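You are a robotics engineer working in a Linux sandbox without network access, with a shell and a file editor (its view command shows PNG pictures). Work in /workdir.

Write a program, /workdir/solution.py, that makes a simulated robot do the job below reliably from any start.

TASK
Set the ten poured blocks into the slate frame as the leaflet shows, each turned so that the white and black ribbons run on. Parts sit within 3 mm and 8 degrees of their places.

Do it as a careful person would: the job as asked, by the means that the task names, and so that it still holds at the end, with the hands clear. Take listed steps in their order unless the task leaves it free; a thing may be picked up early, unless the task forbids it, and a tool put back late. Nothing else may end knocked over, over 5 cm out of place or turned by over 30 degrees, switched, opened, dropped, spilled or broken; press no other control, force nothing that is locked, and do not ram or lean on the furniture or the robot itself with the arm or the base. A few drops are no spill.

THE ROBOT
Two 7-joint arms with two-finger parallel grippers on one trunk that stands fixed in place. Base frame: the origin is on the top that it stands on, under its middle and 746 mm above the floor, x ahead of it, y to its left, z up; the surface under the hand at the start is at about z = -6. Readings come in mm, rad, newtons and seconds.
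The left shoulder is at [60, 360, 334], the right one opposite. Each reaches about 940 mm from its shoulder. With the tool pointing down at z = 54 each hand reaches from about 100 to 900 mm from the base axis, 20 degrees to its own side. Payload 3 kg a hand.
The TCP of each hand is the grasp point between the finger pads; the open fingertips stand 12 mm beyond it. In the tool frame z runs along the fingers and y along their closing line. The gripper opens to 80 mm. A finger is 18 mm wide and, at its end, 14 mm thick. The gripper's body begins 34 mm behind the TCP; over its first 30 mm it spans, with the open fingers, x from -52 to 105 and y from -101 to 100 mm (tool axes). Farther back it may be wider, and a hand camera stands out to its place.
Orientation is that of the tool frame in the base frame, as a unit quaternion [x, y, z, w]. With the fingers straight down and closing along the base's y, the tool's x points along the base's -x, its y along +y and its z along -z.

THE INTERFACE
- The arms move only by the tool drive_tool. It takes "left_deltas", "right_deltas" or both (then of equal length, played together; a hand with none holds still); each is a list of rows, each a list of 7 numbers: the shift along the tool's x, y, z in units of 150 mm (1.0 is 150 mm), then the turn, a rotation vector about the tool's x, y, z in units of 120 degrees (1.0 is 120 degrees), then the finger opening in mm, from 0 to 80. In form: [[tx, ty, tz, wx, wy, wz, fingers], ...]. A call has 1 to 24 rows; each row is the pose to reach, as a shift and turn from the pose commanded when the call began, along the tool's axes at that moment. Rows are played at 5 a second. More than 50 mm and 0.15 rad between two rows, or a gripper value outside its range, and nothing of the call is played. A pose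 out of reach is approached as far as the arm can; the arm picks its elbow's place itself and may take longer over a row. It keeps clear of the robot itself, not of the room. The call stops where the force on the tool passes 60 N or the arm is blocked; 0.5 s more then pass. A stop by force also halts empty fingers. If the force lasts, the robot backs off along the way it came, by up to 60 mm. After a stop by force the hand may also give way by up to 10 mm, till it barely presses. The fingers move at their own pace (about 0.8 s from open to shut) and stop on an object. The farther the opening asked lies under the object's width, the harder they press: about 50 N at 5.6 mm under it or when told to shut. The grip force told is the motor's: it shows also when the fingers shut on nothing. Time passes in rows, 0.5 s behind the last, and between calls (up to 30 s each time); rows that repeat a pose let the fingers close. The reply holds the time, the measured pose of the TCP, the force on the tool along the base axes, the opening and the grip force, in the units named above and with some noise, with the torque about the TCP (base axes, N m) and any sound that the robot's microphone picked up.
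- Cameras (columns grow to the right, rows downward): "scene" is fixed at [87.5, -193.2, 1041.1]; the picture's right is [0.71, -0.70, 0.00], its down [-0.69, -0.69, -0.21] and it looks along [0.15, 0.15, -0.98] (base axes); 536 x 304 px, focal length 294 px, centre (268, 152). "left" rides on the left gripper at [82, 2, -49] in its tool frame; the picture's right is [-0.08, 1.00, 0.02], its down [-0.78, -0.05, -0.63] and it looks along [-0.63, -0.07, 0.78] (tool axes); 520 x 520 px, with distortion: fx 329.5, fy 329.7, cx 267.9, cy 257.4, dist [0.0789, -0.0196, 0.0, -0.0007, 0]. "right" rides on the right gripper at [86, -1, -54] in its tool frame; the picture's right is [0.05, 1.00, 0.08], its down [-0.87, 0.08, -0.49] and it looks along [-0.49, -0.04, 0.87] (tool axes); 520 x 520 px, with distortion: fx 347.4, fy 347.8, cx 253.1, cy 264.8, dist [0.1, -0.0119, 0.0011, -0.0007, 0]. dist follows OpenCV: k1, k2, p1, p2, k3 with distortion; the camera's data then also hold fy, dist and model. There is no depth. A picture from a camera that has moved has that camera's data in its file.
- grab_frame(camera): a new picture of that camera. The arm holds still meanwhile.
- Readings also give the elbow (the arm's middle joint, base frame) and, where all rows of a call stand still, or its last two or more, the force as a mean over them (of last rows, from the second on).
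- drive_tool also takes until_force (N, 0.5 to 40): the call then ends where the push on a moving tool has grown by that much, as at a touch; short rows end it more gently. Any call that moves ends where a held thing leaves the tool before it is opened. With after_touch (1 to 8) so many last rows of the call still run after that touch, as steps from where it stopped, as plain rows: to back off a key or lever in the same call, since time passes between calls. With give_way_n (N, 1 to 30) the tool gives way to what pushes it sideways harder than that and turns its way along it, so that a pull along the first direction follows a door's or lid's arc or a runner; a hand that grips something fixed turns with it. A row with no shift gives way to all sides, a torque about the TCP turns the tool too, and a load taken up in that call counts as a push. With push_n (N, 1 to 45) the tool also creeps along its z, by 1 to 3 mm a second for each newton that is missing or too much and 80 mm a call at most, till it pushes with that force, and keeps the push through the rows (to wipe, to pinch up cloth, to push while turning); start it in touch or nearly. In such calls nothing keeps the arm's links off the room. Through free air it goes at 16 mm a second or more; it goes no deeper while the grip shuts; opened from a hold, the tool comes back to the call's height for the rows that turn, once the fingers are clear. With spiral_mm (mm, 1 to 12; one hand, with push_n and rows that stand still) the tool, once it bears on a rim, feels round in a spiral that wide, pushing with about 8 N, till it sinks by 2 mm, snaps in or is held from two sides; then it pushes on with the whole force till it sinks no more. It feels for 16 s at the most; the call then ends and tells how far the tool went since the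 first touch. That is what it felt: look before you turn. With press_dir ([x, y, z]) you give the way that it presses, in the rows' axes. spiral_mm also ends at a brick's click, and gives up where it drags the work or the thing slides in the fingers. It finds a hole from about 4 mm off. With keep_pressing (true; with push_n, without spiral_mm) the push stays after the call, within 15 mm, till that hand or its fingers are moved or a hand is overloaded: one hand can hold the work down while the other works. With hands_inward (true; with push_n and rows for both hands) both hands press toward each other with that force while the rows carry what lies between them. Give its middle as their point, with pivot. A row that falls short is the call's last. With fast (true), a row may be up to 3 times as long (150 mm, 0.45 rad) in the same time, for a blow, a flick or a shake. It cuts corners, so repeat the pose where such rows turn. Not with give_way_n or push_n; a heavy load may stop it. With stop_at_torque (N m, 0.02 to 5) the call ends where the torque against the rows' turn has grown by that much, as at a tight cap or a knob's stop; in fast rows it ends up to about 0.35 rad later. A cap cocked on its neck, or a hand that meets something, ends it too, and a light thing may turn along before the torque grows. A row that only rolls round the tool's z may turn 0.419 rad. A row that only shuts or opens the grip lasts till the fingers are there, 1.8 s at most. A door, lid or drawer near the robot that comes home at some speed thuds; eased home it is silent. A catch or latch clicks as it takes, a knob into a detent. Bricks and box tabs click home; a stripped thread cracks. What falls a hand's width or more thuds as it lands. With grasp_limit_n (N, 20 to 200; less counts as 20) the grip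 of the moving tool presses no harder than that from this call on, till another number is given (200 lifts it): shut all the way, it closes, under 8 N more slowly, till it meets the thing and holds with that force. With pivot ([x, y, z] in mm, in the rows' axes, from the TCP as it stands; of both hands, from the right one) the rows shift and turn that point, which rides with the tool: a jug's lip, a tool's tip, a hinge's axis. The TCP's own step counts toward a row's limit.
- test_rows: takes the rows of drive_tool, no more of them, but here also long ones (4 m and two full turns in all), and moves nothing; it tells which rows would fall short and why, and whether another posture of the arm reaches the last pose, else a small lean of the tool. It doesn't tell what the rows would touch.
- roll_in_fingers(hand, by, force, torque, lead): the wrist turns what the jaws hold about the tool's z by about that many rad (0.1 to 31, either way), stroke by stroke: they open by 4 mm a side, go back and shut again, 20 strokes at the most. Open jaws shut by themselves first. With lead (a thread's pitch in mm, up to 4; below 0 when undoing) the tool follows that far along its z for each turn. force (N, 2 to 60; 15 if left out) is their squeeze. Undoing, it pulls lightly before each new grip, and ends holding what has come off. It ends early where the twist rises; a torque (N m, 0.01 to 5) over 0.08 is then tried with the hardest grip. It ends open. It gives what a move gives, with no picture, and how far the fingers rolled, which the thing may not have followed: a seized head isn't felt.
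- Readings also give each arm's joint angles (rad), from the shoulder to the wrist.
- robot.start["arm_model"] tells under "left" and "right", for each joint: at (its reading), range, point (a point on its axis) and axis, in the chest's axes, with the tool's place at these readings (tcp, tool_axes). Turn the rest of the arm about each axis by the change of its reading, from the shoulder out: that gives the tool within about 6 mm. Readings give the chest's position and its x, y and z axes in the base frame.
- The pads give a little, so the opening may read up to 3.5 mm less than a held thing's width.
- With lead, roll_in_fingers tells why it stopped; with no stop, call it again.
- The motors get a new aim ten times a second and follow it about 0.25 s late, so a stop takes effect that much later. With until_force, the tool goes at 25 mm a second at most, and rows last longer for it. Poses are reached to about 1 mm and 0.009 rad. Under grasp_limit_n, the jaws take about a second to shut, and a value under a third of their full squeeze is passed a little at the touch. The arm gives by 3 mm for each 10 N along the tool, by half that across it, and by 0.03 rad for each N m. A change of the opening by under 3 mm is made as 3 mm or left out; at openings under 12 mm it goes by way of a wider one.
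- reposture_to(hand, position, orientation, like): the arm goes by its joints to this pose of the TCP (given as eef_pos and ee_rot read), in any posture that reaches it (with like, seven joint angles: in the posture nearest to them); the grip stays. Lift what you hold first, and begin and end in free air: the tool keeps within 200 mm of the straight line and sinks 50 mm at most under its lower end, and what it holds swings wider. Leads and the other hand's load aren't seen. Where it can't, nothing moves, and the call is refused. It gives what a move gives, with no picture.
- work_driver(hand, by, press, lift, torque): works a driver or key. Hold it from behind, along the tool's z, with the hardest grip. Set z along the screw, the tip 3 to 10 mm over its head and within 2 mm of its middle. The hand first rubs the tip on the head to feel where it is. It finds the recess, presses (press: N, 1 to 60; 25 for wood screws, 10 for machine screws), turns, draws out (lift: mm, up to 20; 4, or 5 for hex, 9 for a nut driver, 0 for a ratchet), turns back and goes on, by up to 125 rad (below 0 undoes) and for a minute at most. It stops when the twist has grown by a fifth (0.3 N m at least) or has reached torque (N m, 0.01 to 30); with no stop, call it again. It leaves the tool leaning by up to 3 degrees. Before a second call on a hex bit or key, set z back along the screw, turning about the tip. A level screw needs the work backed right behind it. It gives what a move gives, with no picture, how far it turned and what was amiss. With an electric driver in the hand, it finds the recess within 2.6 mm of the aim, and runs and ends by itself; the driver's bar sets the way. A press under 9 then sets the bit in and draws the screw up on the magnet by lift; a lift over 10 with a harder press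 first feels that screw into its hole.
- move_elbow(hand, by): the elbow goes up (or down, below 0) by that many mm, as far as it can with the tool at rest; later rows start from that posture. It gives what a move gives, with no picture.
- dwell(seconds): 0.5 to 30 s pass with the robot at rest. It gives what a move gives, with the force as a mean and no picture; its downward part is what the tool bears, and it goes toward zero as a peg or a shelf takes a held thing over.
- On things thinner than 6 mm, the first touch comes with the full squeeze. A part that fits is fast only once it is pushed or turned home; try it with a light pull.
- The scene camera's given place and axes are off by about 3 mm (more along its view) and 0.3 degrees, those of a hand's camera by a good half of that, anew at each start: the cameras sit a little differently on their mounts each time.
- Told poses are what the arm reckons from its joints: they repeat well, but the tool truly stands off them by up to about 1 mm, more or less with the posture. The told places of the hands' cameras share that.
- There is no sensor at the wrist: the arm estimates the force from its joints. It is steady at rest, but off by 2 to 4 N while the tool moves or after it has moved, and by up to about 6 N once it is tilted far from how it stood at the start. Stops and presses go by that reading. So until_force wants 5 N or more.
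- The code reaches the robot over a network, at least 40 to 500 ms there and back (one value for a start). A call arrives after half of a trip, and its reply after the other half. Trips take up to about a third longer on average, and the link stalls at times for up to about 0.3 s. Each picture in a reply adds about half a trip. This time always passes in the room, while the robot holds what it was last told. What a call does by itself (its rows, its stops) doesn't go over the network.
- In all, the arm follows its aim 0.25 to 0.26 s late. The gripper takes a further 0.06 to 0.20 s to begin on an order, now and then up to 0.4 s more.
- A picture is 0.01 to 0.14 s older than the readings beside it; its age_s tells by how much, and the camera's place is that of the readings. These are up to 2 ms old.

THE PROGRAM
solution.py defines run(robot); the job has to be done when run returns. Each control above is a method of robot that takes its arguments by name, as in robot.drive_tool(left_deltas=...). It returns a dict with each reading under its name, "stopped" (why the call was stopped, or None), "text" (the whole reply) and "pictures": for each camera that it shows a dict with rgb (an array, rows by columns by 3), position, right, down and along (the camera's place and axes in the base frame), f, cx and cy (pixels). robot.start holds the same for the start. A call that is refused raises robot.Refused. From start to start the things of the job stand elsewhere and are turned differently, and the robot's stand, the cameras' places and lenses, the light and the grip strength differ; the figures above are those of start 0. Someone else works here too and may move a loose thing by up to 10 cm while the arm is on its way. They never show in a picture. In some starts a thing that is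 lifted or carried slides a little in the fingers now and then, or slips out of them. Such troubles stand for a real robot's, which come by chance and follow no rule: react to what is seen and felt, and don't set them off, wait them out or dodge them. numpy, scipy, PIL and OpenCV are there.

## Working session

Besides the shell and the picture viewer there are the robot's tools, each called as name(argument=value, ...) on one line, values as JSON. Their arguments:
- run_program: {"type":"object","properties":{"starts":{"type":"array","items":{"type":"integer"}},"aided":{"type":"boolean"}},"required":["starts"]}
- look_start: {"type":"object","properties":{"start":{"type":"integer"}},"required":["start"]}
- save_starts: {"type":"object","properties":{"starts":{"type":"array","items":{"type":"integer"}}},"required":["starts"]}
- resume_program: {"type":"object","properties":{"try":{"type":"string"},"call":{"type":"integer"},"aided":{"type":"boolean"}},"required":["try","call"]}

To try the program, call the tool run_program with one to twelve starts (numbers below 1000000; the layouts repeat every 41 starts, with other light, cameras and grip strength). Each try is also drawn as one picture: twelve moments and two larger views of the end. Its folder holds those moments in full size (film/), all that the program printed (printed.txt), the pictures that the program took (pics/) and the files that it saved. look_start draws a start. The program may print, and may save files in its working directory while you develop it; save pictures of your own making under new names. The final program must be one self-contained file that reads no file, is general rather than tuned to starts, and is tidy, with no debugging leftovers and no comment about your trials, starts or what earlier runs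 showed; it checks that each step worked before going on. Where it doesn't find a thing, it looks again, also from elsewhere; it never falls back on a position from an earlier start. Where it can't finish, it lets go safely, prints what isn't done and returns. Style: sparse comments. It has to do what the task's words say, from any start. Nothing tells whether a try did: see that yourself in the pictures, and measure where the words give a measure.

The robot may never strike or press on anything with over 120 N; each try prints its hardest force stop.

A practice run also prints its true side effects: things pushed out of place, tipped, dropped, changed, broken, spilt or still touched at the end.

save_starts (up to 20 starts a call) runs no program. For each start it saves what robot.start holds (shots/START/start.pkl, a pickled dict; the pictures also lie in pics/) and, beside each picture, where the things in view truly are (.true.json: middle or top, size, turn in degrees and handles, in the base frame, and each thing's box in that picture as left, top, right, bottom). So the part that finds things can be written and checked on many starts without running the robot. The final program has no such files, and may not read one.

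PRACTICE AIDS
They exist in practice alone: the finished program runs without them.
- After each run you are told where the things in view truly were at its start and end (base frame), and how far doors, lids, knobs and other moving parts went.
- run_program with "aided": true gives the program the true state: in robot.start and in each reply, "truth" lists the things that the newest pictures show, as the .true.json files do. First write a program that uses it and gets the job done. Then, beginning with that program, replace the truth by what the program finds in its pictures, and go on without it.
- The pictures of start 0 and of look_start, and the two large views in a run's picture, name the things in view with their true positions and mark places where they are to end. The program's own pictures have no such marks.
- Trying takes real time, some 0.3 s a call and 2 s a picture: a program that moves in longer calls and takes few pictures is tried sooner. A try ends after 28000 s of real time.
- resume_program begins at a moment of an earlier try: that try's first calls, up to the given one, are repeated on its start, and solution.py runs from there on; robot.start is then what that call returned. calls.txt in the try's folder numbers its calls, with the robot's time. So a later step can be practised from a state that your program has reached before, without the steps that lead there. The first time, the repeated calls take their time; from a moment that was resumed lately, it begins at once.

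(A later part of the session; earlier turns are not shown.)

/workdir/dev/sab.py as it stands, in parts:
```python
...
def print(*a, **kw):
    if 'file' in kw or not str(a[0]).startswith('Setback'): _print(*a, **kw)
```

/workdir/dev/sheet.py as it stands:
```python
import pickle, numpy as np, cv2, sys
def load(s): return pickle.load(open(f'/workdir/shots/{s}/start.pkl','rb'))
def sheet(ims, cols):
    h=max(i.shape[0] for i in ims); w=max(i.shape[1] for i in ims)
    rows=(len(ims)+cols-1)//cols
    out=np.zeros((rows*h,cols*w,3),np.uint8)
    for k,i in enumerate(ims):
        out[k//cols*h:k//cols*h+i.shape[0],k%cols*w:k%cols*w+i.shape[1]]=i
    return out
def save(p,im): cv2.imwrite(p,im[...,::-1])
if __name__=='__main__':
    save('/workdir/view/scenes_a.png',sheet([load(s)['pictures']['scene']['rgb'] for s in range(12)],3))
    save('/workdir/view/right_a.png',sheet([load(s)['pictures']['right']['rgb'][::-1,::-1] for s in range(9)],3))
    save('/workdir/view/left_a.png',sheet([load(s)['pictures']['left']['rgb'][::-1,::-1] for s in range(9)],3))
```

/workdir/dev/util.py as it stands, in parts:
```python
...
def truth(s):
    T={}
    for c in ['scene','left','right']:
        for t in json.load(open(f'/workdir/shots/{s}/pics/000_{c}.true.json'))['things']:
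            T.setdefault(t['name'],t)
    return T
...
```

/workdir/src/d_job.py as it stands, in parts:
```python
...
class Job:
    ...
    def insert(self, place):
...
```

```bash
cd /workdir && ls dev shots | head -150; ls shots/17 shots/17/pics; cat shots/17/pics/*scene*.true.json | head -60; cat dev/util.py; cat dev/spy.py
```

```text
dev:
aided_eyes.py
bak
base.py
build.sh
call.py
final_038.py
final_044.py
hard.py
keep.py
kin.py
lg.sh
lint.py
measure.py
p1.py
p2.py
p3.py
plan2.py
plan_test.py
probe.py
probe1.py
radii.py
rep.py
rep2.py
s2.py
s3.py
s4.py
s5.py
s6.py
s7.py
s8.py
sab.py
sab2.py
sab3.py
sab4.py
sheet.py
show.py
spy.py
stats.py
stops.py
sub.py
t1.py
t10.py
t11.py
t12.py
t13.py
t14.py
t2.py
t20.py
t21.py
t22.py
t23.py
t24.py
t25.py
t26.py
t27.py
t28.py
t29.py
t3.py
t30.py
t31.py
t32.py
t33.py
t34.py
t35.py
t36.py
t4.py
t5.py
t6.py
t7.py
t8.py
t9.py
util.py
vt.py

shots:
0
1
10
11
116
12
13
14
15
16
17
18
19
2
20
21
22
23
24
25
26
27
28
29
3
30
31
32
33
34
35
36
37
38
39
4
42
5
6
7
75
8
83
9
shots/17:
pics
start.pkl

shots/17/pics:
000_left.json
000_left.png
000_left.true.json
000_right.json
000_right.png
000_right.true.json
000_scene.json
000_scene.png
000_scene.true.json
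{"time_s": 0.0, "things": [{"name": "slate frame", "centre": [296.0, 62.0, 4.0], "size": [282.0, 136.0, 19.0], "yaw": 58.0, "tilt": 0, "foot_top_z": [-6.0, 13.0], "box": [234, 146, 352, 219]}, {"name": "low purple block", "centre": [98.0, -127.0, 3.0], "size": [45.0, 45.0, 18.0], "yaw": 4.0, "tilt": 0, "foot_top_z": [-6.0, 12.0], "box": [380, 216, 407, 240]}, {"name": "tall purple block", "centre": [578.0, 336.0, 11.0], "size": [45.0, 45.0, 33.0], "yaw": -31.0, "tilt": 0, "foot_top_z": [-6.0, 27.0], "box": [148, 110, 171, 132]}, {"name": "tall blue block", "centre": [410.0, -17.0, 11.0], "size": [45.0, 45.0, 33.0], "yaw": 149.0, "tilt": 0, "foot_top_z": [-6.0, 27.0], "box": [295, 121, 315, 143]}, {"name": "low blue block", "centre": [453.0, 440.0, 3.0], "size": [45.0, 45.0, 18.0], "yaw": 54.0, "tilt": 0, "foot_top_z": [-6.0, 12.0], "box": [123, 166, 147, 189]}, {"name": "low green block", "centre": [742.0, 236.0, 3.0], "size": [45.0, 45.0, 18.0], "yaw": 145.0, "tilt": 0, "foot_top_z": [-6.0, 12.0], "box": [167, 50, 188, 70]}, {"name": "tall green block", "centre": [523.0, 273.0, 11.0], "size": [45.0, 45.0, 33.0], "yaw": -116.0, "tilt": 0, "foot_top_z": [-6.0, 27.0], "box": [177, 120, 199, 142]}, {"name": "tall yellow block", "centre": [134.0, 139.0, 11.0], "size": [45.0, 45.0, 33.0], "yaw": -53.0, "tilt": 0, "foot_top_z": [-6.0, 27.0], "box": [276, 239, 302, 266]}, {"name": "low yellow block", "centre": [269.0, -152.0, 3.0], "size": [45.0, 45.0, 18.0], "yaw": -100.0, "tilt": 0, "foot_top_z": [-6.0, 12.0], "box": [362, 152, 384, 174]}, {"name": "low red block", "centre": [568.0, 104.0, 3.0], "size": [45.0, 45.0, 18.0], "yaw": -27.0, "tilt": 0, "foot_top_z": [-6.0, 12.0], "box": [233, 88, 252, 107]}, {"name": "tall red block", "centre": [463.0, 213.0, 11.0], "size": [45.0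, 45.0, 33.0], "yaw": -101.0, "tilt": 0, "foot_top_z": [-6.0, 27.0], "box": [206, 132, 227, 155]}, {"name": "leaflet", "centre": [569.0, -109.0, 122.0], "size": [403.0, 185.0, 255.0], "yaw": -135.0, "tilt": 0, "foot_top_z": [-6.0, 249.0], "box": [235, 0, 418, 128]}]}import pickle, json, numpy as np, cv2
from sheet import *
def proj(c, P):
    P=np.asarray(P,float); d=P-c['position']
    z=d@c['along']; x=(d@c['right'])/z; y=(d@c['down'])/z
    if 'dist' in c:
        k1,k2,p1,p2,k3=c['dist']; r2=np.minimum(x*x+y*y,3); f=1+k1*r2+k2*r2**2+k3*r2**3
        x,y=x*f+2*p1*x*y+p2*(r2+2*x*x),y*f+p1*(r2+2*y*y)+2*p2*x*y
    u=np.stack([x*c['f']+c['cx'],y*c.get('fy',c['f'])+c['cy']],-1)
    u[z<1]=-1e4
    return u
def rect(c,o,ex,ey,w,h):
    j,i=np.meshgrid(np.arange(w),np.arange(h))
    P=np.asarray(o)+j[...,None]*np.asarray(ex)+i[...,None]*np.asarray(ey)
    u=proj(c,P).astype(np.float32)
    return cv2.remap(c['rgb'],u[...,0],u[...,1],cv2.INTER_CUBIC)
def truth(s):
    T={}
    for c in ['scene','left','right']:
        for t in json.load(open(f'/workdir/shots/{s}/pics/000_{c}.true.json'))['things']:
            T.setdefault(t['name'],t)
    return T
def leaf(c,L,W=400):
    a=np.radians(L['yaw']); ex=np.array([np.cos(a),np.sin(a),0]); ey=np.array([-np.sin(a),np.cos(a),0])
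    w,d,h=L['size']; C=np.array(L['centre'])
    bl=C-ex*w/2-ey*d/2-[0,0,h/2-2]; up=ey*(d-3)+[0,0,h-2]
    H=int(W*np.linalg.norm(up)/w)
    return rect(c,bl+up,ex*w/W,-up/H,W,H)


# ---- dev only
import pickle, sys, time, traceback
np.set_printoptions(suppress=True, precision=2, linewidth=220)
LOG = []
SPY = dict(n=0, truth={}, job=None, support=[], last=None)
def log(*a):
    with open('log.txt', 'a') as f: print('%6.1f' % SPY['job'].mover.state['t'], *a, file=f)
def brief(x):
    if isinstance(x, (float, np.floating)): return '%.2f' % x
    if isinstance(x, View): return 'v%d' % x.n
    if isinstance(x, Transfer): return f'T({x.cost:.0f} {x.hand} {list(vars(x.grip).values())} {x.opening:.0f} {x.slanted})'
    if isinstance(x, Load): return f'L({x.k} {x.centre} {Rotation.from_matrix(x.axes @ turn(-x.grip.side*np.pi/2).T @ tool_axes(np.array([0,0,0,0,x.grip.lean]))).as_rotvec()*57.3})'
    if isinstance(x, (list, tuple)): return '[' + ' '.join(map(brief, x)) + ']'
    if isinstance(x, dict): return '{' + ' '.join(f'{k}:{brief(v)}' for k, v in x.items()) + '}'
    return str(x)
def spy(cls, name, extra=None, args=True, result=True):
    f = getattr(cls, name)
    def g(self, *a, **kw):
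        n = len(SPY['support'])
        try: r = f(self, *a, **kw)
        except Setback as e:
            if not hasattr(e, 'told'): e.told = 1; log('!!', name, e, '|', SPY['job'].mover.state.get('text', '')[:700].replace('\n', ' ; '))
            raise
        except Exception as e:
            if not hasattr(e, 'told'): e.told = 1; log('!! CRASH', name, traceback.format_exc()[-900:])
            raise
        log(name, brief(a) if args else '', '->', brief(r) if result else '', 'S' + brief(SPY['support'][n:][-8:]) if cls is Eyes else '', extra(self, *a) if extra else '')
        return r
    setattr(cls, name, g)
_fit = fit_edges
def fit_edges(*a, **kw):
    r = _fit(*a, **kw); SPY['support'].append(float(r[1])); return r
def _take(self, hand, state):
    r = self.robot.grab_frame(camera=hand); p = r['pictures'][hand]
    v = View(p, hand, state, self.mounts[hand]); v.n = SPY['n']; SPY['n'] += 1
    SPY['truth'].update({t['name']: t for t in r.get('truth', [])})
    J = SPY['job']
    pickle.dump(dict(hand=hand, picture=p, state={k: x for k, x in state.items() if k not in ('pictures', 'text', 'truth')}, truth=dict(SPY['truth']),
                     by=[sys._getframe(i).f_code.co_name for i in (2, 3)], k=J.attempt and J.attempt[0], scene={k: copy(x) for k, x in vars(self.scene).items()},
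                     mounts={h: m.copy() for h, m in self.mounts.items()}, certainty=self.certainty.copy(),
                     load=J.load and {**vars(J.load), 'grip': vars(J.load.grip)}), open('v%03d.pkl' % v.n, 'wb'))
    return v
Eyes.take = _take
def berr(k):
    t, S = SPY['truth'].get(NAMES[k]), SPY['job'].scene
    if not t or k not in S.blocks: return ''
    return 'err%s tilt%s' % (np.r_[S.block_box(k)[0] - t['centre'], 57.3 * wrap(S.blocks[k][3] - np.radians(t['yaw']))], t['tilt'])
def ferr(*a):
    t, S = SPY['truth'].get('slate frame'), SPY['job'].scene
    if S.frame is None: return ''
    return '%s' % np.r_[S.frame[:2], S.frame[2] * 57.3, S.table, S.unit] + ('' if not t else ' err%s' % np.r_[S.frame[:2] - t['centre'][:2], 57.3 * wrap(S.frame[2] - np.radians(t['yaw']))])
spy(Eyes, 'find_leaflet', lambda e, *a: e.scene.leaflet); spy(Eyes, 'read_leaflet'); spy(Eyes, 'find_frame', ferr); spy(Eyes, 'track_frame', ferr)
spy(Eyes, 'calibrate', lambda e, *a: ferr() + str([m * [1, 1, 1, 1e3, 1e3, 1e3] for m in e.mounts.values()]))
spy(Eyes, 'find_blocks', lambda e, *a: str(e.certainty) + ' missing ' + str([k for k in range(10) if k not in e.scene.blocks]), result=False)
spy(Eyes, 'locate_block', lambda e, v, k: str(e.scene.blocks.get(k)) + berr(k)); spy(Eyes, 'locate_load', lambda e, v, l: berr(l.k))
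spy(Eyes, 'clings'); spy(Eyes, 'lumps'); spy(Eyes, 'find_stray', lambda e, *a: ' '.join(f'{k}:{p} {berr(k)}' for k, p in e.scene.blocks.items() if not e.certainty[k])); spy(Job, 'set_down'); spy(Job, 'search_at'); spy(Job, 'put_back')
spy(Job, 'agreed', args=False); spy(Job, 'pick'); spy(Job, 'confirm'); spy(Job, 'inspect', lambda j, *a: j.scene.seated); spy(Job, 'free_hands'); spy(Job, 'lower'); spy(Job, 'work'); spy(Job, 'recover')
spy(Job, 'press_home', lambda j, h, s: str(j.mover.pose(h) - s) + str(j.mover.state[h + '_contact_force']))
_is_at = Mover.is_at
def is_at(self, hand, pose, tolerance=4):
    r = _is_at(self, hand, pose, tolerance)
    if not r and tolerance == 4 and sys._getframe(1).f_lineno != SPY['last']:
        m = self.pose(hand) - pose; m[3:] = wrap(m[3:]) * 57.3
        log('miss', hand, sys._getframe(2).f_code.co_name, sys._getframe(3).f_code.co_name, pose, m, self.joints(hand), self.state[hand + '_contact_force'])
    return r
Mover.is_at = is_at
_drive = Mover.drive
def drive(self, hand, *a, **kw):
    r = _drive(self, hand, *a, **kw)
    f = np.linalg.norm(self.state[hand + '_contact_force'])
    if f > 10 or (self.state['stopped'] and sys._getframe(1).f_code.co_name not in ('press_home', 'lower')):
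        log('force', hand, sys._getframe(1).f_code.co_name, sys._getframe(2).f_code.co_name, self.state['stopped'], self.pose(hand), self.state[hand + '_contact_force'], self.joints(hand))
    return r
Mover.drive = drive
class Tap:
    def __init__(self, robot): self._r, self._n = robot, 0
    def __getattr__(self, name):
        f = getattr(self._r, name)
        if name in ('start', 'Refused') or not callable(f): return f
        def g(**kw):
            self._n += 1
            r = f(**kw)
            if name not in ('grab_frame', 'test_rows'):
                chain = '<'.join(sys._getframe(i).f_code.co_name for i in range(1, 6) if sys._getframe(i).f_code.co_name not in ('g',))
                with open('all.txt', 'a') as o: print(self._n, name, chain, r['text'].replace('\n', ' ; '), file=o)
                if r['stopped'] and 'until_force' not in kw or 'sound' in r['text'] or 'heard' in r['text']:
                    log('STOP', self._n, name, chain, r['stopped'], [l for l in r['text'].split('\n') if 'sound' in l or 'heard' in l])
            return r
        return g
def run(robot):
    SPY['job'] = J = Job(Tap(robot)); t0 = time.process_time()
    try: J.run()
    finally: print('t %.0f cpu %.0f pics %d' % (J.mover.state['t'], time.process_time() - t0, SPY['n']))
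```

```bash
cd /workdir && cat src/c2_eyes.py
```

```text
# ---------------------------------------------------------------- finding things

SLAB_INSIDE = np.array(list(product(np.linspace(-2.95, 2.95, 7), (-1.36, -0.6, 0.4, 1.36))))
SLAB_AROUND = pieces(ring(0, SLAB + 0.2, 0), 0.8).mean(1)[:, :2]
PANEL_EDGES = pieces(np.concatenate([ring(0, SLAB, 0), ring(BRASS_AT, BRASS, 0)]
                                    + [ring(pocket, 0.495, 0) for pocket in POCKETS]), 0.8)[..., :2]
TOP_EDGES = pieces(np.concatenate([ring(0, SLAB, RIM), ring(BRASS_AT, BRASS, BRASS_TOP)]
                                  + [ring(pocket, POCKET, RIM) for pocket in POCKETS]), 0.35)
FOOT_EDGES = pieces(ring(0, SLAB, 0), 0.35)
FLOOR_EDGES = pieces(ring(0, POCKET, FLOOR), 0.35)
ROUNDING = 0.024  # of a block's edges
MOUNT_SPREAD, POSE_SPREAD = np.repeat([1.1, 0.002], 3), np.repeat([0.4, 0.0007], 3)

# A block's face is compared on a disc of points, which fits on it at any turn.
FACE_STEPS, FACE_YAWS = 15, np.arange(36) * np.pi / 18
DISC = np.array([(x, y) for y in range(-7, 8) for x in range(-7, 8) if x * x + y * y <= 50]) / FACE_STEPS
SHADING = np.float32(np.linalg.qr(np.hstack([np.tile(np.eye(3), (len(DISC), 1)), np.repeat(DISC, 3, 0)]))[0])
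LEVELS = (FLOOR, RIM, FLOOR + LOW, FLOOR + TALL)  # where a block's underside can rest on the frame
SURE, LIKELY, DOUBTFUL, POSSIBLE = 0.85, 0.77, 0.68, 0.57  # likenesses of a face
TABLE_CORNERS = np.array([[-100, -600], [920, 740]])
TABLE_GRID = np.array(list(product(range(100, 600, 15), range(-400, 560, 15), [0])), float)

# A cube's corners, its sides' normals with the face first, and points on these sides.
CUBE = np.array(list(product((-1, 1), repeat=3)))
SIDES = np.array([np.roll([0, 0, sign], axis) for axis in range(3) for sign in (1, -1)])
SKIN = np.array([[np.roll([u, v, sign], axis) for u, v in product((-0.85, -0.3, 0.3, 0.85), repeat=2)]
                 for axis in range(3) for sign in (1, -1)])
ON_A_LEVEL, ANY_WAY = np.array([1, 1, 0, 0, 0, 1]), np.ones(6)  # the shifts and turns that are free


def describe(faces):
    """Each face's pattern, as a unit vector free of shading in which colour counts most, and its tint."""
    faces = np.sqrt(faces + 5)
    mean = faces.mean(1)
    patterns = (faces - 0.55 * faces.mean(2, keepdims=True)).reshape(len(faces), -1)
    patterns -= patterns @ SHADING @ SHADING.T
    return patterns / (np.linalg.norm(patterns, axis=1, keepdims=True) + 1e-3), mean / mean.mean(1, keepdims=True) - 1


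def block_edges(height, eye):
    """The pieces of a rounded block's outline and creases that show from the eye, in its own axes."""
    inner = np.array([0.5, 0.5, height / 2]) - ROUNDING
    top, bottom = ring(0, inner[:2], inner[2]), ring(0, inner[:2], -inner[2])
    edges = pieces(np.concatenate([top, bottom, np.stack([bottom[:, 0], top[:, 0]], 1)]), 0.2)
    middles = edges.mean(1)
    normals = np.sign(middles) * np.isclose(np.abs(middles), inner)
    facing = normals * (eye - middles)
    sides = (facing > 0).sum(1, keepdims=True)
    outward = normals * np.where(sides == 2, 1, np.abs(facing).sum(1, keepdims=True) - np.abs(facing))
    return (edges + ROUNDING * (outward / np.linalg.norm(outward, axis=1, keepdims=True))[:, None])[sides[:, 0] > 0]


def stood_at(x, y, yaw, side, back, z):
    return np.stack([x + side * np.cos(yaw) - back * np.sin(yaw), y + side * np.sin(yaw) + back * np.cos(yaw), z], -1)


def on_leaflet(points, leaflets, table):
    """Where points of the view from above lie, for one leaflet (x, y, yaw, width) or an array of them."""
    x, y, yaw, width = np.moveaxis(leaflets, -1, 0)[..., None]
    side, up = (PANEL_AT + PANEL_UNIT * points).T
    side, up = side * width, up * width
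    return stood_at(x, y, yaw, side, up * np.cos(LEAFLET_SLOPE), table + up * np.sin(LEAFLET_SLOPE))


def on_frame(points, frames, table):
    """Where points of the frame's top lie, for an array of frames (x, y, yaw, block width)."""
    x, y, yaw, unit = np.moveaxis(frames, -1, 0)[..., None]
    side, back = points[:, 0] * unit, points[:, 1] * unit
    return stood_at(x, y, yaw, side, back, table + RIM * unit + np.zeros_like(side))


def find_slabs(views, cues, place, size, yaws, hidden):
    """Likely places (x, y, yaw, size) of a dark slab on light ground. place(points, places) lays its points out."""
    points = np.vstack([SLAB_INSIDE, SLAB_AROUND])
    pattern = np.r_[-np.ones(len(SLAB_INSIDE)), np.ones(len(SLAB_AROUND))].astype(np.float32)
    images = [[cv2.GaussianBlur(cue, None, 1.5) for cue in cues(*cv2.split(view.log))] for view in views]

    def rate(middles):
        places = middles.copy()
        places[:, :2] = 2 * middles[:, :2] - place(np.zeros((1, 2)), middles)[:, 0, :2]
        laid, total = place(points, places), 0
        for view, layers in zip(views, images):
            pixels = view.project(laid)
            seen = view.shows(pixels)
            count = seen.sum(1, keepdims=True) + 1e-3
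            wanted, *shown = (seen * (values - (seen * values).sum(1, keepdims=True) / count)
                              for values in [pattern] + [remap(layer, pixels) for layer in layers])
            for values in shown:
                likeness = (values * wanted).sum(1) / np.sqrt(((values ** 2).sum(1) + 0.1) * ((wanted ** 2).sum(1) + 1))
                total = total + np.maximum(likeness - 0.2, 0) ** 2 * seen.mean(1) ** 2
        return total, places

    grid = np.array(list(product(np.arange(100, 900, 15.0), np.arange(-600, 700, 15.0), [0], [size])))
    spots = np.column_stack([grid[:, :2], np.full(len(grid), place(np.zeros((1, 2)), grid[:1])[0, 0, 2])])
    darker = np.zeros(len(grid), bool)
    for view, layers in zip(views, images):
        contrast = cv2.blur(sum(layers), (151, 151)) - cv2.blur(sum(layers), (31, 31))
        darker |= (remap(contrast, view.project(spots)) > 0.06) & ~hidden(view, spots)
    if not darker.any():
        return []
    middles = np.concatenate([grid[darker] + [0, 0, yaw, 0] for yaw in yaws])
    scores = np.concatenate([rate(part)[0] for part in np.array_split(middles, len(middles) // 2000 + 1)])
    random, found = np.random.default_rng(0), []
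    for _ in range(6):
        best = middles[scores.argmax()]
        scores[np.linalg.norm(middles[:, :2] - best[:2], axis=1) < 45] = 0
        for share in (1, 0.6, 0.3, 0.15):
            trials = np.vstack([best, best + random.normal(0, share, (250, 4)) * [8, 8, 0.1, 0.05 * size]])
            trials[:, 3] = np.clip(trials[:, 3], 0.85 * size, 1.15 * size)
            rated, places = rate(trials)
            best = trials[rated.argmax()]
        found.append(places[rated.argmax()])
    return found


def facing(view, centres, axes):
    """How squarely each side of each block faces the camera."""
    sight = view.eye - centres
    return np.maximum(np.einsum("ni,nij->nj", sight / np.linalg.norm(sight, axis=1)[:, None], axes) @ SIDES.T, 0)


def evolve(rate, centres, turns, free, random):
    """The best middle and axes after ever finer random changes to the best ones."""
    for keep, share in ((30, 1), (30, 0.8), (20, 0.6), (10, 0.4), (6, 0.25), (2, 0.15), (1, 0)):
        parents = np.resize(np.argsort(-rate(centres, turns.as_matrix()))[:keep], 600)
        change = random.normal(0, share, (600, 6)) * np.repeat([6, 0.25], 3) * free * (np.arange(600) >= keep)[:, None]
        centres, turns = centres[parents] + change[:, :3], Rotation.from_rotvec(change[:, 3:]) * turns[parents]
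    return centres[0], turns[0].as_matrix()


class Load:
    """A block in a hand, with its middle and axes in the tool's axes."""

    def __init__(self, scene, hand, k, grip, pose):
        self.hand, self.k, self.grip, self.source = hand, k, grip, scene.blocks[k]
        tool = tool_axes(pose)
        self.centre = (scene.block_box(k)[0] - pose[:3]) @ tool * [1, 0, 1]
        self.axes = tool.T @ block_axes(np.r_[pose[:3], pose[3] - grip.side * np.pi / 2, 0, self.source[5]])

    def pose(self, scene, place):
        """The tool's pose that puts the block at that place, leaning little more or less than planned."""
        pose = pose_of(scene.block_box(self.k, place)[0], block_axes(place) @ self.axes.T)
        planned = self.grip.pose(scene, self.k, place)[4]
        pose[4] = np.clip(pose[4], planned - 0.15, planned + 0.15)
        pose[:3] -= tool_axes(pose) @ self.centre
        return pose


class Eyes:
    """Measures the scene in the pictures of the hands' cameras."""

    def __init__(self, robot, scene):
        self.robot, self.scene = robot, scene
        self.mounts = {hand: np.zeros(6) for hand in HANDS}
        self.patterns = self.tints = None
        self.certainty = np.zeros(10)

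    def take(self, hand, state):
        return View(self.robot.grab_frame(camera=hand)["pictures"][hand], hand, state, self.mounts[hand])

    def focus(self, hand, distance):
        """A point in the tool's axes that shows near the picture's middle, on the side away from the fingers."""
        start = self.robot.start
        camera = start["pictures"][hand]
        aim = np.array(camera["along"]) - 0.12 * np.array(camera["down"])
        point = camera["position"] + distance * aim / np.linalg.norm(aim)
        return Rotation.from_quat(start[hand + "_ee_rot"]).inv().apply(point - start[hand + "_eef_pos"])

    def behind_leaflet(self, view, points):
        if self.scene.leaflet is None:
            return np.zeros(points.shape[:-1], bool)
        x, y, yaw, width = self.scene.leaflet
        axes = Rotation.from_euler("xz", [LEAFLET_SLOPE, yaw]).as_matrix()
        half = np.array([0.5, 0.37, 0.005]) * width
        return behind_box(points, view.eye, [x, y, self.scene.table] + axes[:, 1] * half[1], half, axes)

    def hidden(self, view, points, without=()):
        covered = ~view.shows(view.project(points)) | self.behind_leaflet(view, points)
        for k in self.scene.blocks.keys() - set(without):
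            centre, half, yaw = self.scene.block_box(k)
            covered |= behind_box(points, view.eye, centre, half + 2, turn(yaw))
        return covered

    # ---- the leaflet

    def fit_leaflet(self, views, guess, spread):
        def lay(leaflet):
            return on_leaflet(PANEL_EDGES.reshape(-1, 2), leaflet[:4], self.scene.table + leaflet[4]).reshape(-1, 2, 3)

        guess = np.append(guess, 0)
        front = turn(guess[2]) @ [0, -np.sin(LEAFLET_SLOPE), np.cos(LEAFLET_SLOPE)]
        sight = [view.eye - lay(guess)[0, 0] for view in views]
        views = [view for view, way in zip(views, sight) if way @ front > 0.3 * np.linalg.norm(way)]
        seen = [view.shows(view.project(lay(guess))).all(1) for view in views]
        if sum(part.mean() for part in seen) < 0.6:
            return guess, 0.0
        return fit_edges(views, lambda leaflet: [view.project(lay(leaflet)[part]) for view, part in zip(views, seen)],
                         guess, spread, 3000, 10)

    def find_leaflet(self, views):
        guesses = find_slabs(views, lambda *rgb: [np.min(rgb, 0)], partial(on_leaflet, table=self.scene.table),
                             420, np.arange(-3.4, 0.3, 0.2), self.hidden)
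        fits = [self.fit_leaflet(views, guess, np.array([3, 3, 0.04, 8, 3])) for guess in guesses]
        leaflet, support = max(fits, key=lambda fit: fit[1], default=(None, 0))
        if support > 0.45:
            self.scene.leaflet = leaflet[:4]
        return support > 0.45

    def read_leaflet(self, view):
        """Cuts each block's face out of the leaflet's view from above, and turns it all ways round."""
        spread = np.array([4, 4, 0.03, 8, 0.7])
        leaflet, _ = self.fit_leaflet([view], self.scene.leaflet, 1.5 * spread)
        leaflet, support = self.fit_leaflet([view], leaflet[:4], spread)
        disc = np.concatenate([DISC @ turn(yaw)[:2, :2] for yaw in FACE_YAWS])
        foot = self.scene.table + leaflet[4]
        pixels = view.project(np.array([on_leaflet(pocket + disc, leaflet[:4], foot) for pocket in POCKETS]))
        if support < 0.5 or not view.shows(pixels).all():
            return False
        step = np.median(np.linalg.norm(np.diff(pixels[0], axis=0), axis=1))
        faces = remap(cv2.GaussianBlur(view.rgb, None, 0.4 * step), pixels).reshape(-1, len(DISC), 3)
        self.patterns, self.tints = (part.reshape(10, len(FACE_YAWS), -1) for part in describe(faces))
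        self.scene.leaflet = leaflet[:4]
        return True

    # ---- the frame, as x, y, z, yaw and a block's width

    def known_frame(self):
        x, y, yaw = self.scene.frame
        return np.array([x, y, self.scene.table, yaw, self.scene.unit])

    def adopt_frame(self, frame):
        self.scene.table, self.scene.unit = frame[2], frame[4]
        self.scene.move_frame(frame[[0, 1, 3]])

    @staticmethod
    def lay(edges, frame):
        return edges @ turn(frame[3]).T * frame[4] + frame[:3]

    def frame_edges(self, view, frame):
        """The visible pieces of the frame's edges, in its own axes."""
        eye = (view.eye - frame[:3]) @ turn(frame[3]) / frame[4]
        foot = ~behind_box(FOOT_EDGES, eye, [0, 0, RIM / 2], np.append(SLAB - 0.005, RIM / 2), np.eye(3)).any(1)
        edges = [TOP_EDGES, FOOT_EDGES[foot]]
        for pocket in np.column_stack([POCKETS, np.zeros(10)]):
            at_rim = FLOOR_EDGES + (eye - pocket - FLOOR_EDGES) * (RIM - FLOOR) / (eye[2] - FLOOR)
            edges.append(pocket + FLOOR_EDGES[np.abs(at_rim[..., :2]).max((1, 2)) < POCKET - 0.03])
        edges = halves(np.concatenate(edges)) if eye[2] < 4.5 else np.concatenate(edges)
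        covered = self.hidden(view, self.lay(edges, frame), self.scene.seated)
        for k in self.scene.seated:
            half = np.array([1, 1, HEIGHTS[k]]) / 2
            covered |= behind_box(edges, eye, np.append(POCKETS[k], FLOOR + half[2]), half + 0.035, np.eye(3))
        return edges[~covered.any(1)]

    def shows_frame_well(self, view):
        edges = self.frame_edges(view, self.known_frame())
        lengthwise = np.abs(edges[:, 1, 0] - edges[:, 0, 0]) > 0.01
        return min(lengthwise.sum(), (~lengthwise).sum()) >= 14

    def fit_frame(self, views, guess, spread, tries, reach):
        edges = [self.frame_edges(view, guess) for view in views]
        if sum(map(len, edges)) < 25:
            return guess, 0.0
        return fit_edges(views, lambda frame: [view.project(self.lay(part, frame)) for view, part in zip(views, edges)],
                         guess, spread, tries, reach)

    def track_frame(self, views, in_doubt=False):
        """Measures the frame anew near its known place, making sure that it isn't a whole pocket off."""
        known, spread = self.known_frame(), np.array([1.2, 1.2, 0.7, 0.008, 0])
        frame, support = self.fit_frame(views, known, spread, 800, 8)
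        far, far_support = self.fit_frame(views, known, np.array([3.5, 3.5, 0.7, 0.025, 0]), 5000, 26)
        if far_support > support + (0 if in_doubt else 0.08):
            frame, support = self.fit_frame(views, far, spread, 0, 4)
        slips = [np.r_[turn(frame[3] + side * np.pi / 2)[:, 0] * PITCH * frame[4], 0, 0] for side in range(4)]
< truncated lines 276-385 >
...ch in ((tries, reach), (0, 4)):
            shown = [self.shown_edges(view, k, centre, axes, without) for view in views]
            if sum(map(len, shown)) < 10:
                return centre, axes, 0.0

            def moved(change):
                return centre + ways @ change[:3], Rotation.from_rotvec(ways @ change[3:]).as_matrix() @ axes

            def outline(change):
                middle, turned = moved(change)
                return [view.project(edges @ turned.T + middle) for view, edges in zip(views, shown)]

            change, support = fit_edges(views, outline, np.zeros(6), np.array(spread), tries, reach)
            centre, axes = moved(change)
        return centre, axes, support

    def settle(self, view, k, place, slack=2.0):
        """A resting block's place by its edges, and their support."""
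        scene = self.scene
        centre = scene.block_box(k, place)[0]
        rivals = [j for j, held in scene.blocks.items() if is_near(place, held, 0.8 * scene.unit)]
        reach = int(np.clip(2200 / np.linalg.norm(view.eye - centre), 5, 18))
        centre, axes, support = self.fit_block([view], k, centre, block_axes(place), np.eye(3),
                                               (slack, slack, 0.8, 0.003, 0.003, 0.035 * slack), 1500, reach, rivals)
        return scene.place_of(k, centre, axes), support

    def all_sightings(self, views, ks, levels):
        round_frame = self.scene.frame[:2] + np.array([[-4.2], [4.2]]) * self.scene.unit
        sightings = [(*sighting, view) for view, level in product(views, levels)
                     for sighting in self.sightings(view, ks, round_frame if level else TABLE_CORNERS, level)]
        return sorted(sightings, key=lambda sighting: -sighting[0])

    def can_rest(self, place):
        centre, half, yaw = self.scene.frame_box()
        off_frame = box_distance(np.append(place[:2], centre[2]), centre, half + [0, 0, 1e3], yaw) / self.scene.unit
        return off_frame < 0.45 if place[2] > self.scene.table else off_frame > 0.3

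    def best_level(self, view, k, spots, expected):
        """The best place, and its support, near the spots that one face gave at different levels."""
        scene = self.scene
        fits = [self.settle(view, k, spot) for spot in spots if self.can_rest(spot)]
        if any(spot[2] > scene.table and is_near(spot, scene.seat(k), 6, 0.2) for spot in spots):
            fits.append(self.settle(view, k, scene.seat(k), 0.7))  # a wider fit may take the slate's edge for its own

        def rating(fit):
            place, support = fit
            match = self.face_match([view], k, scene.block_box(k, place)[0][None], block_axes(place)[None])[0, 0]
            return support + 2 * match + 0.1 * (abs(place[2] - expected) < 3)

        return max(fits, key=rating, default=(None, 0.0))

    def find_blocks(self, views, on_frame_too=False):
        """Notes where loose blocks lie. Returns the places of all that show, and where missing ones may be."""
        scene, sightings = self.scene, self.all_sightings(views, range(10), (0, *LEVELS) if on_frame_too else (0,))
        seen, doubtful, close = {}, [], 0.8 * scene.unit
        fallen = {k for k, place in scene.blocks.items() if not (scene.lies_plainly(k) or scene.is_in_seat(k, place))}
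        claimed = []
        for likeness, k, place, view in sightings:
            if k in seen or k in fallen or any(is_near(place, taken, close) for taken in claimed):
                continue
            holders = [j for j, held in scene.blocks.items() if is_near(place, held, close)]
            expected = k in holders and is_near(place, scene.blocks[k], close, 0.3)
            to_beat = max([LIKELY] + [self.certainty[j] for j in [k, *holders] if j in scene.blocks])
            if expected or likeness > min(SURE, to_beat) and k not in scene.lost:
                alike = [spot for rating, j, spot, source in sightings if j == k and source is view
                         and rating > likeness - 0.1 and is_near(place, spot, 1.2 * scene.unit, 0.3)]
                fitted, support = self.best_level(view, k, alike, scene.blocks[k][2] if expected else np.inf)
                if support > 0.4:
                    seen[k] = fitted
                    self.certainty[k] = max(likeness, expected * self.certainty[k])
                    claimed += alike
                    continue
            if k not in scene.blocks and likeness > (SURE if holders else DOUBTFUL):
                doubtful.append(place)
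        for j in scene.blocks.keys() - seen.keys() - scene.seated:
            if scene.lies_plainly(j) and any(is_near(place, scene.blocks[j], close) for place in seen.values()):
                scene.forget(j)
        scene.blocks.update({k: seen[k] for k in seen.keys() - scene.seated})
        return seen, [place for place in doubtful if not any(is_near(place, taken, close) for taken in claimed)]

    def locate_block(self, view, k):
        """Measures a block from close by, by its edges alone where its face is turned away or under a glare."""
        scene = self.scene
        in_seat = scene.is_in_seat(k, scene.blocks[k])
        if in_seat or scene.lies_plainly(k):
            seen, _ = self.find_blocks([view], in_seat)
            if k in seen or k not in scene.blocks:
                return k in seen
        place, support = self.settle(view, k, scene.blocks[k])
        if support > 0.45:
            scene.blocks[k] = place
        return support > 0.45

    def locate_load(self, view, load):
        """Measures how the block sits in the fingers, where it may have slid."""
        guess = [view.unmasked()], load.k, view.tcp + view.tool @ load.centre, view.tool @ load.axes, view.tool
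        best = self.fit_block(*guess, (0.8, 0.8, 0.8, 0.008, 0.012, 0.01), 1500, 10)
        slid = self.fit_block(*guess, (3.5, 0.8, 3.5, 0.008, 0.09, 0.01), 12000, 40)
        centre, axes, support = slid if slid[2] > best[2] + 0.08 else best
        if support > 0.38:
            load.centre, load.axes = (centre - view.tcp) @ view.tool, view.tool.T @ axes
            self.scene.blocks[load.k] = self.scene.place_of(load.k, centre, axes)
            view.mask(centre + (CUBE * (self.scene.half_size(load.k) + 1)) @ axes.T)
        return support > 0.38

    def clings(self, view, load):
        """Whether a block that was let go seems to hang on one of the open fingers."""
        guess = [view.unmasked()], load.k, view.tcp + view.tool @ load.centre, view.tool @ load.axes, view.tool
        centre, axes, support = self.fit_block(*guess, (0.8, 3, 0.8, 0.02, 0.012, 0.02), 5000, 25)
        return support + 0.3 * self.face_match(guess[0], load.k, centre[None], axes[None])[0, 0] > 0.35

    # ---- blocks that have fallen

    def face_match(self, views, k, centres, axes):
        """How much the views speak for block k's face on blocks with these middles and axes, at each quarter turn."""
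        disc = np.column_stack([DISC, np.full(len(DISC), HEIGHTS[k] / 2)]) * self.scene.unit
        points = centres[:, None] + disc @ np.swapaxes(axes, 1, 2)
        total, weights = 0, 0
        for view in views:
            pixels = view.project(points)
            weight = np.clip(4 * facing(view, centres, axes)[:, :1] - 0.6, 0, 1) * view.shows(pixels).all(1)[:, None]
            likeness = describe(remap(view.soft, pixels))[0] @ self.patterns[k, ::len(FACE_YAWS) // 4].T
            total, weights = total + weight * (likeness - 0.4), weights + weight
        return total / np.maximum(weights, 1) ** 0.5

    def colour_cues(self, view):
        """How much each pixel speaks for bare wood, and for a face's colours, beyond what is known to be there."""
        scene = self.scene
        red, green, blue = cv2.split(np.log(view.soft + 4))
        chroma = np.dstack([red - blue, green - (red + blue) / 2])
        slab, slab_half, slab_yaw = scene.frame_box()
        ground = TABLE_GRID + [0, 0, scene.table]
        ground = ground[~self.hidden(view, ground) & ~behind_box(ground, view.eye, slab, slab_half + 2, turn(slab_yaw))]
        chroma -= np.median(remap(chroma, view.project(ground)) if len(ground) > 9 else chroma.reshape(-1, 2), 0)
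        plain = np.float32((np.abs(chroma) < [0.13, 0.06]).all(-1))[..., None]
        chroma -= cv2.blur(chroma * plain, (121, 121)) / (cv2.blur(plain, (121, 121))[..., None] + 0.05)
        warmth, hue = chroma[..., 0], chroma[..., 1] - 0.12 * chroma[..., 0]
        vivid = (np.abs(hue) > 0.16) | (np.abs(warmth - 0.2) > 0.72)
        wood = np.where(vivid, -0.5, np.clip((warmth - 0.12) / 0.07, -0.5, 1))
        colours = np.clip(3 * cv2.blur(np.float32(vivid), (7, 7)) - 0.5, -0.5, 1)
        known = np.zeros_like(view.free)
        solids = [(self.lay(ring(BRASS_AT, BRASS + 0.05, RIM)[:, 0], self.known_frame()), 1)]
        for k in sorted(scene.blocks, key=lambda k: -np.linalg.norm(scene.block_box(k)[0] - view.eye)):
            centre, half, yaw = scene.block_box(k)
            solids.append((centre + (CUBE * (half + 2)) @ turn(yaw).T, 1))
            if self.face_match([view], k, centre[None], turn(yaw)[None]).max() < 0.3:  # something may lie on it
                solids.append((centre + (CUBE[1::2] * half) @ turn(yaw).T, 2))
        for points, kind in solids:
            cv2.fillConvexPoly(known, cv2.convexHull(np.int32(view.project(points))), kind)
        return np.float32(wood * (known != 1) * view.free), np.float32(colours * (known == 0) * view.free)

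    def faces_on_frame(self, views):
        """Places on the frame or on its blocks where the faces of missing blocks may show."""
        sightings = self.all_sightings(views, self.scene.missing(), LEVELS)
        return [place for likeness, _, place, _ in sightings if likeness > DOUBTFUL and self.can_rest(place)][:3]

    def lumps(self, views):
        """Spots where as much wood shows as a block has and none is known, nearest to the frame first."""
        step, low = 4.0, np.append(TABLE_CORNERS[0], self.scene.table + 25)
        columns, rows = np.int32((TABLE_CORNERS[1] - TABLE_CORNERS[0]) / step)
        spots = low + np.dstack([*np.meshgrid(np.arange(columns), np.arange(rows)), np.zeros((rows, columns))]) * step
        total, count = np.zeros((2, rows, columns), np.float32)
        for view in views:
            pixels = view.project(spots)
            usable = view.shows(pixels) & (view.steepness(spots) > 0.45) & ~self.behind_leaflet(view, spots)
            total += usable * np.maximum(remap(self.colour_cues(view)[0], pixels), 0)
            count += usable
        wood = total / np.maximum(count, 1)
        rating, found = cv2.blur(wood, (9, 9)) - 2 * cv2.blur(wood, (41, 41)), []
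        rating[self.scene.leaflet_distance(spots) < 0] = 0
        while rating.max() > 0.2 and len(found) < 3:
            found.append(spots.reshape(-1, 3)[rating.argmax()])
            rating[np.linalg.norm(spots - found[-1], axis=-1) < 60] = 0
        return sorted(found, key=lambda spot: apart(spot, self.scene.frame))

    def cover(self, views, cues, k, centres, axes):
        """How well blocks at these middles and with these axes account for the cues, as a share of a face."""
        half, total = self.scene.half_size(k), 0
        points = centres[:, None, None] + (SKIN * half) @ np.swapaxes(axes, 1, 2)[:, None]
        for view, (wood, colours) in zip(views, cues):
            pixels = view.project(points)
            shown = np.column_stack([remap(colours, pixels[:, 0]).mean(-1), remap(wood, pixels[:, 1:]).mean(-1)])
            total += (facing(view, centres, axes) * shown) @ (half[2] / (np.abs(SIDES) @ half))
        return total / len(views)

    def guesses_by_face(self, views, k, spot, random):
        """Middles, axes and free ways of block k where its face shows near a spot: at each level, and aslant."""
        scene, region, guesses = self.scene, spot[:2] + [[-90], [90]], []
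        for level in (0, *LEVELS):
            found = [sighting for view in views for sighting in self.sightings(view, [k], region, level)]
            if found:
                place = max(found, key=lambda sighting: sighting[0])[2]
                guesses.append((scene.block_box(k, place)[0], block_axes(place), ON_A_LEVEL))
        if guesses:
            centres, axes, _ = map(np.array, zip(*guesses))
            turns = Rotation.from_matrix(axes)
            aslant = evolve(lambda *poses: self.face_match(views, k, *poses)[:, 0], centres, turns, ANY_WAY, random)
            guesses.append((*aslant, ANY_WAY))
        return guesses

    def guesses_by_wood(self, views, cues, k, spot, random):
        """Middles, axes and free ways of block k that suit the wood near a spot: on a side, face down and aslant."""
        scene, count = self.scene, 3000
        for roll in (np.pi / 2, np.pi, None, None, None):
            if roll:
                turns = Rotation.from_euler("yz", [(roll, yaw) for yaw in random.uniform(0, 2 * np.pi, count)])
                heights, free = np.full(count, scene.block_box(k, np.append(np.zeros(5), roll))[1][2]), ON_A_LEVEL
            else:
                turns = Rotation.from_quat(random.normal(size=(count, 4)))
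                heights, free = random.uniform(15, 70, count), ANY_WAY
            centres = np.column_stack([spot[:2] + random.normal(0, 18, (count, 2)), scene.table + heights])
            yield *evolve(partial(self.cover, views, cues, k), centres, turns, free, random), free

    def find_stray(self, views, spot):
        """Looks for a missing block near a spot, lying any way up, and notes it if it is found."""
        scene, random, fits = self.scene, np.random.default_rng(0), []
        cues = [self.colour_cues(view) for view in views]
        for k in scene.missing():
            face = block_axes(scene.lost.get(k, np.zeros(6)))[:, 2]
            by_face = self.guesses_by_face(views, k, spot, random)
            for *guess, free in chain(by_face, self.guesses_by_wood(views, cues, k, spot, random)):
                spread = np.repeat([2, 0.07], 3) * np.maximum(free, 0.1)
                centre, axes, support = self.fit_block(views, k, *guess, np.eye(3), spread, 5000, 12)
                for way_up in (axes, axes * [1, -1, -1]):
                    cover = self.cover(views, cues, k, centre[None], way_up[None])[0]
                    match = self.face_match(views, k, centre[None], way_up[None])[0]
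                    place = scene.place_of(k, centre, way_up @ turn(match.argmax() * np.pi / 2))
                    if support > 0.42 and cover + match.max() > 0.15 and place[2] > scene.table - 5:
                        plausible = (free is ON_A_LEVEL) + face @ way_up[:, 2]
                        fits.append((support + 0.5 * (cover + match.max()) + 0.04 * plausible, k, place))
        if fits:
            _, k, scene.blocks[k] = max(fits, key=lambda fit: fit[0])
            scene.lost.pop(k, None)
            self.certainty[k] = 0
        return bool(fits)
```

```bash
cd /workdir && python - <<'E'
import json,glob,sys
sys.path.insert(0,'dev')
from util import *
for s in range(40):
    T=truth(s); L=T.get('leaflet'); F=T.get('slate frame')
    print(s, L and (L['centre'],L['size'],L['yaw']), F and (F['centre'],F['yaw']), [n for n in T if 'block' not in n and n not in('leaflet','slate frame')])
E
python - <<'E'
import cv2,numpy as np
ims=[cv2.resize(cv2.imread(f'/workdir/shots/{s}/pics/000_scene.png'),None,fx=1.5,fy=1.5,interpolation=cv2.INTER_CUBIC) for s in (17,6,7,8,14,15)]
cv2.imwrite('/workdir/view/wall6.png',np.vstack([np.hstack(ims[i:i+2]) for i in (0,2,4)]))
E
```

```text
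0 ([640.0, -27.0, 132.0], [437.0, 200.0, 276.0], -95.0) ([359.0, 7.0, 2.0], -96.0) []
1 ([573.0, 37.0, 131.0], [447.0, 205.0, 282.0], -84.0) ([316.0, 31.0, -1.0], -92.0) []
2 ([641.0, -3.0, 135.0], [438.0, 201.0, 277.0], -93.0) ([364.0, -5.0, 7.0], -96.0) []
3 ([666.0, -34.0, 124.0], [401.0, 184.0, 254.0], -90.0) ([375.0, -84.0, 6.0], -92.0) []
4 ([651.0, 104.0, 139.0], [443.0, 203.0, 280.0], -97.0) ([281.0, 92.0, 8.0], -98.0) []
5 ([650.0, 81.0, 137.0], [448.0, 205.0, 283.0], -84.0) ([354.0, 60.0, 5.0], -84.0) []
6 ([594.0, 1.0, 136.0], [438.0, 201.0, 277.0], -127.0) ([350.0, 167.0, 8.0], -128.0) []
7 ([628.0, -25.0, 143.0], [452.0, 207.0, 286.0], -135.0) ([416.0, 218.0, 9.0], -133.0) []
8 ([613.0, 121.0, 129.0], [429.0, 197.0, 271.0], -132.0) ([345.0, 241.0, 2.0], -42.0) []
9 ([660.0, 10.0, 139.0], [454.0, 208.0, 287.0], -88.0) ([438.0, -83.0, 6.0], 86.0) []
10 ([624.0, 79.0, 134.0], [443.0, 203.0, 280.0], -87.0) ([339.0, 66.0, 5.0], -87.0) []
11 ([625.0, -37.0, 125.0], [414.0, 190.0, 261.0], -136.0) ([405.0, 287.0, 3.0], -48.0) []
12 ([683.0, 39.0, 121.0], [389.0, 178.0, 246.0], -93.0) ([426.0, 23.0, 9.0], -86.0) []
13 ([672.0, 81.0, 123.0], [393.0, 180.0, 248.0], -89.0) ([390.0, 2.0, 8.0], -88.0) []
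14 ([642.0, -28.0, 133.0], [440.0, 202.0, 278.0], -138.0) ([331.0, 251.0, 3.0], -24.0) []
15 ([550.0, -61.0, 139.0], [448.0, 205.0, 283.0], -138.0) ([477.0, 165.0, 7.0], -148.0) []
16 ([654.0, 301.0, 128.0], [428.0, 196.0, 270.0], -89.0) ([368.0, 228.0, 2.0], -90.0) []
17 ([569.0, -109.0, 122.0], [403.0, 185.0, 255.0], -135.0) ([296.0, 62.0, 4.0], 58.0) []
18 ([633.0, 114.0, 121.0], [411.0, 188.0, 259.0], -82.0) ([317.0, 138.0, 1.0], -84.0) []
19 ([598.0, -32.0, 130.0], [435.0, 199.0, 275.0], -94.0) ([360.0, -26.0, 2.0], -83.0) []
20 ([664.0, 90.0, 125.0], [422.0, 194.0, 267.0], -92.0) ([379.0, 74.0, 1.0], 136.0) []
21 ([574.0, -96.0, 117.0], [392.0, 180.0, 248.0], -141.0) ([387.0, 263.0, 3.0], 144.0) []
22 ([651.0, 29.0, 132.0], [448.0, 206.0, 283.0], -88.0) ([378.0, -46.0, 1.0], -91.0) []
23 ([677.0, -48.0, 117.0], [392.0, 180.0, 248.0], -88.0) ([378.0, -11.0, 2.0], -166.0) []
24 ([599.0, -158.0, 126.0], [408.0, 187.0, 258.0], -93.0) ([238.0, -71.0, 6.0], 177.0) []
25 ([683.0, 56.0, 128.0], [417.0, 191.0, 264.0], -98.0) ([390.0, 119.0, 6.0], -94.0) []
26 ([588.0, -30.0, 125.0], [415.0, 190.0, 262.0], -92.0) ([320.0, 47.0, 3.0], -86.0) []
27 ([650.0, 68.0, 121.0], [397.0, 182.0, 251.0], -86.0) ([399.0, -25.0, 5.0], -84.0) []
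28 ([675.0, 77.0, 132.0], [438.0, 201.0, 277.0], -85.0) ([399.0, 9.0, 4.0], -88.0) []
29 ([619.0, 10.0, 133.0], [430.0, 197.0, 272.0], -131.0) ([384.0, 190.0, 7.0], -132.0) []
30 ([662.0, 22.0, 117.0], [390.0, 179.0, 247.0], -89.0) ([348.0, 64.0, 4.0], -92.0) []
31 ([626.0, -3.0, 140.0], [448.0, 205.0, 283.0], -137.0) ([428.0, 172.0, 8.0], -149.0) []
32 ([667.0, 12.0, 141.0], [452.0, 207.0, 286.0], -87.0) ([397.0, 63.0, 8.0], 74.0) []
33 ([678.0, -31.0, 127.0], [418.0, 192.0, 264.0], -84.0) ([296.0, -73.0, 5.0], 177.0) []
34 ([632.0, 343.0, 118.0], [388.0, 178.0, 245.0], -88.0) ([278.0, 330.0, 5.0], -178.0) []
35 ([673.0, -142.0, 124.0], [416.0, 191.0, 263.0], -95.0) ([340.0, -105.0, 2.0], 85.0) []
36 ([670.0, -101.0, 117.0], [389.0, 178.0, 245.0], -93.0) ([361.0, -68.0, 4.0], -90.0) []
37 ([601.0, 94.0, 116.0], [390.0, 179.0, 246.0], -86.0) ([408.0, 11.0, 3.0], -86.0) []
38 ([598.0, -9.0, 138.0], [437.0, 200.0, 276.0], -86.0) ([334.0, -45.0, 9.0], -82.0) []
39 ([677.0, 0.0, 119.0], [389.0, 178.0, 246.0], -95.0) ([412.0, 34.0, 6.0], -46.0) []
```

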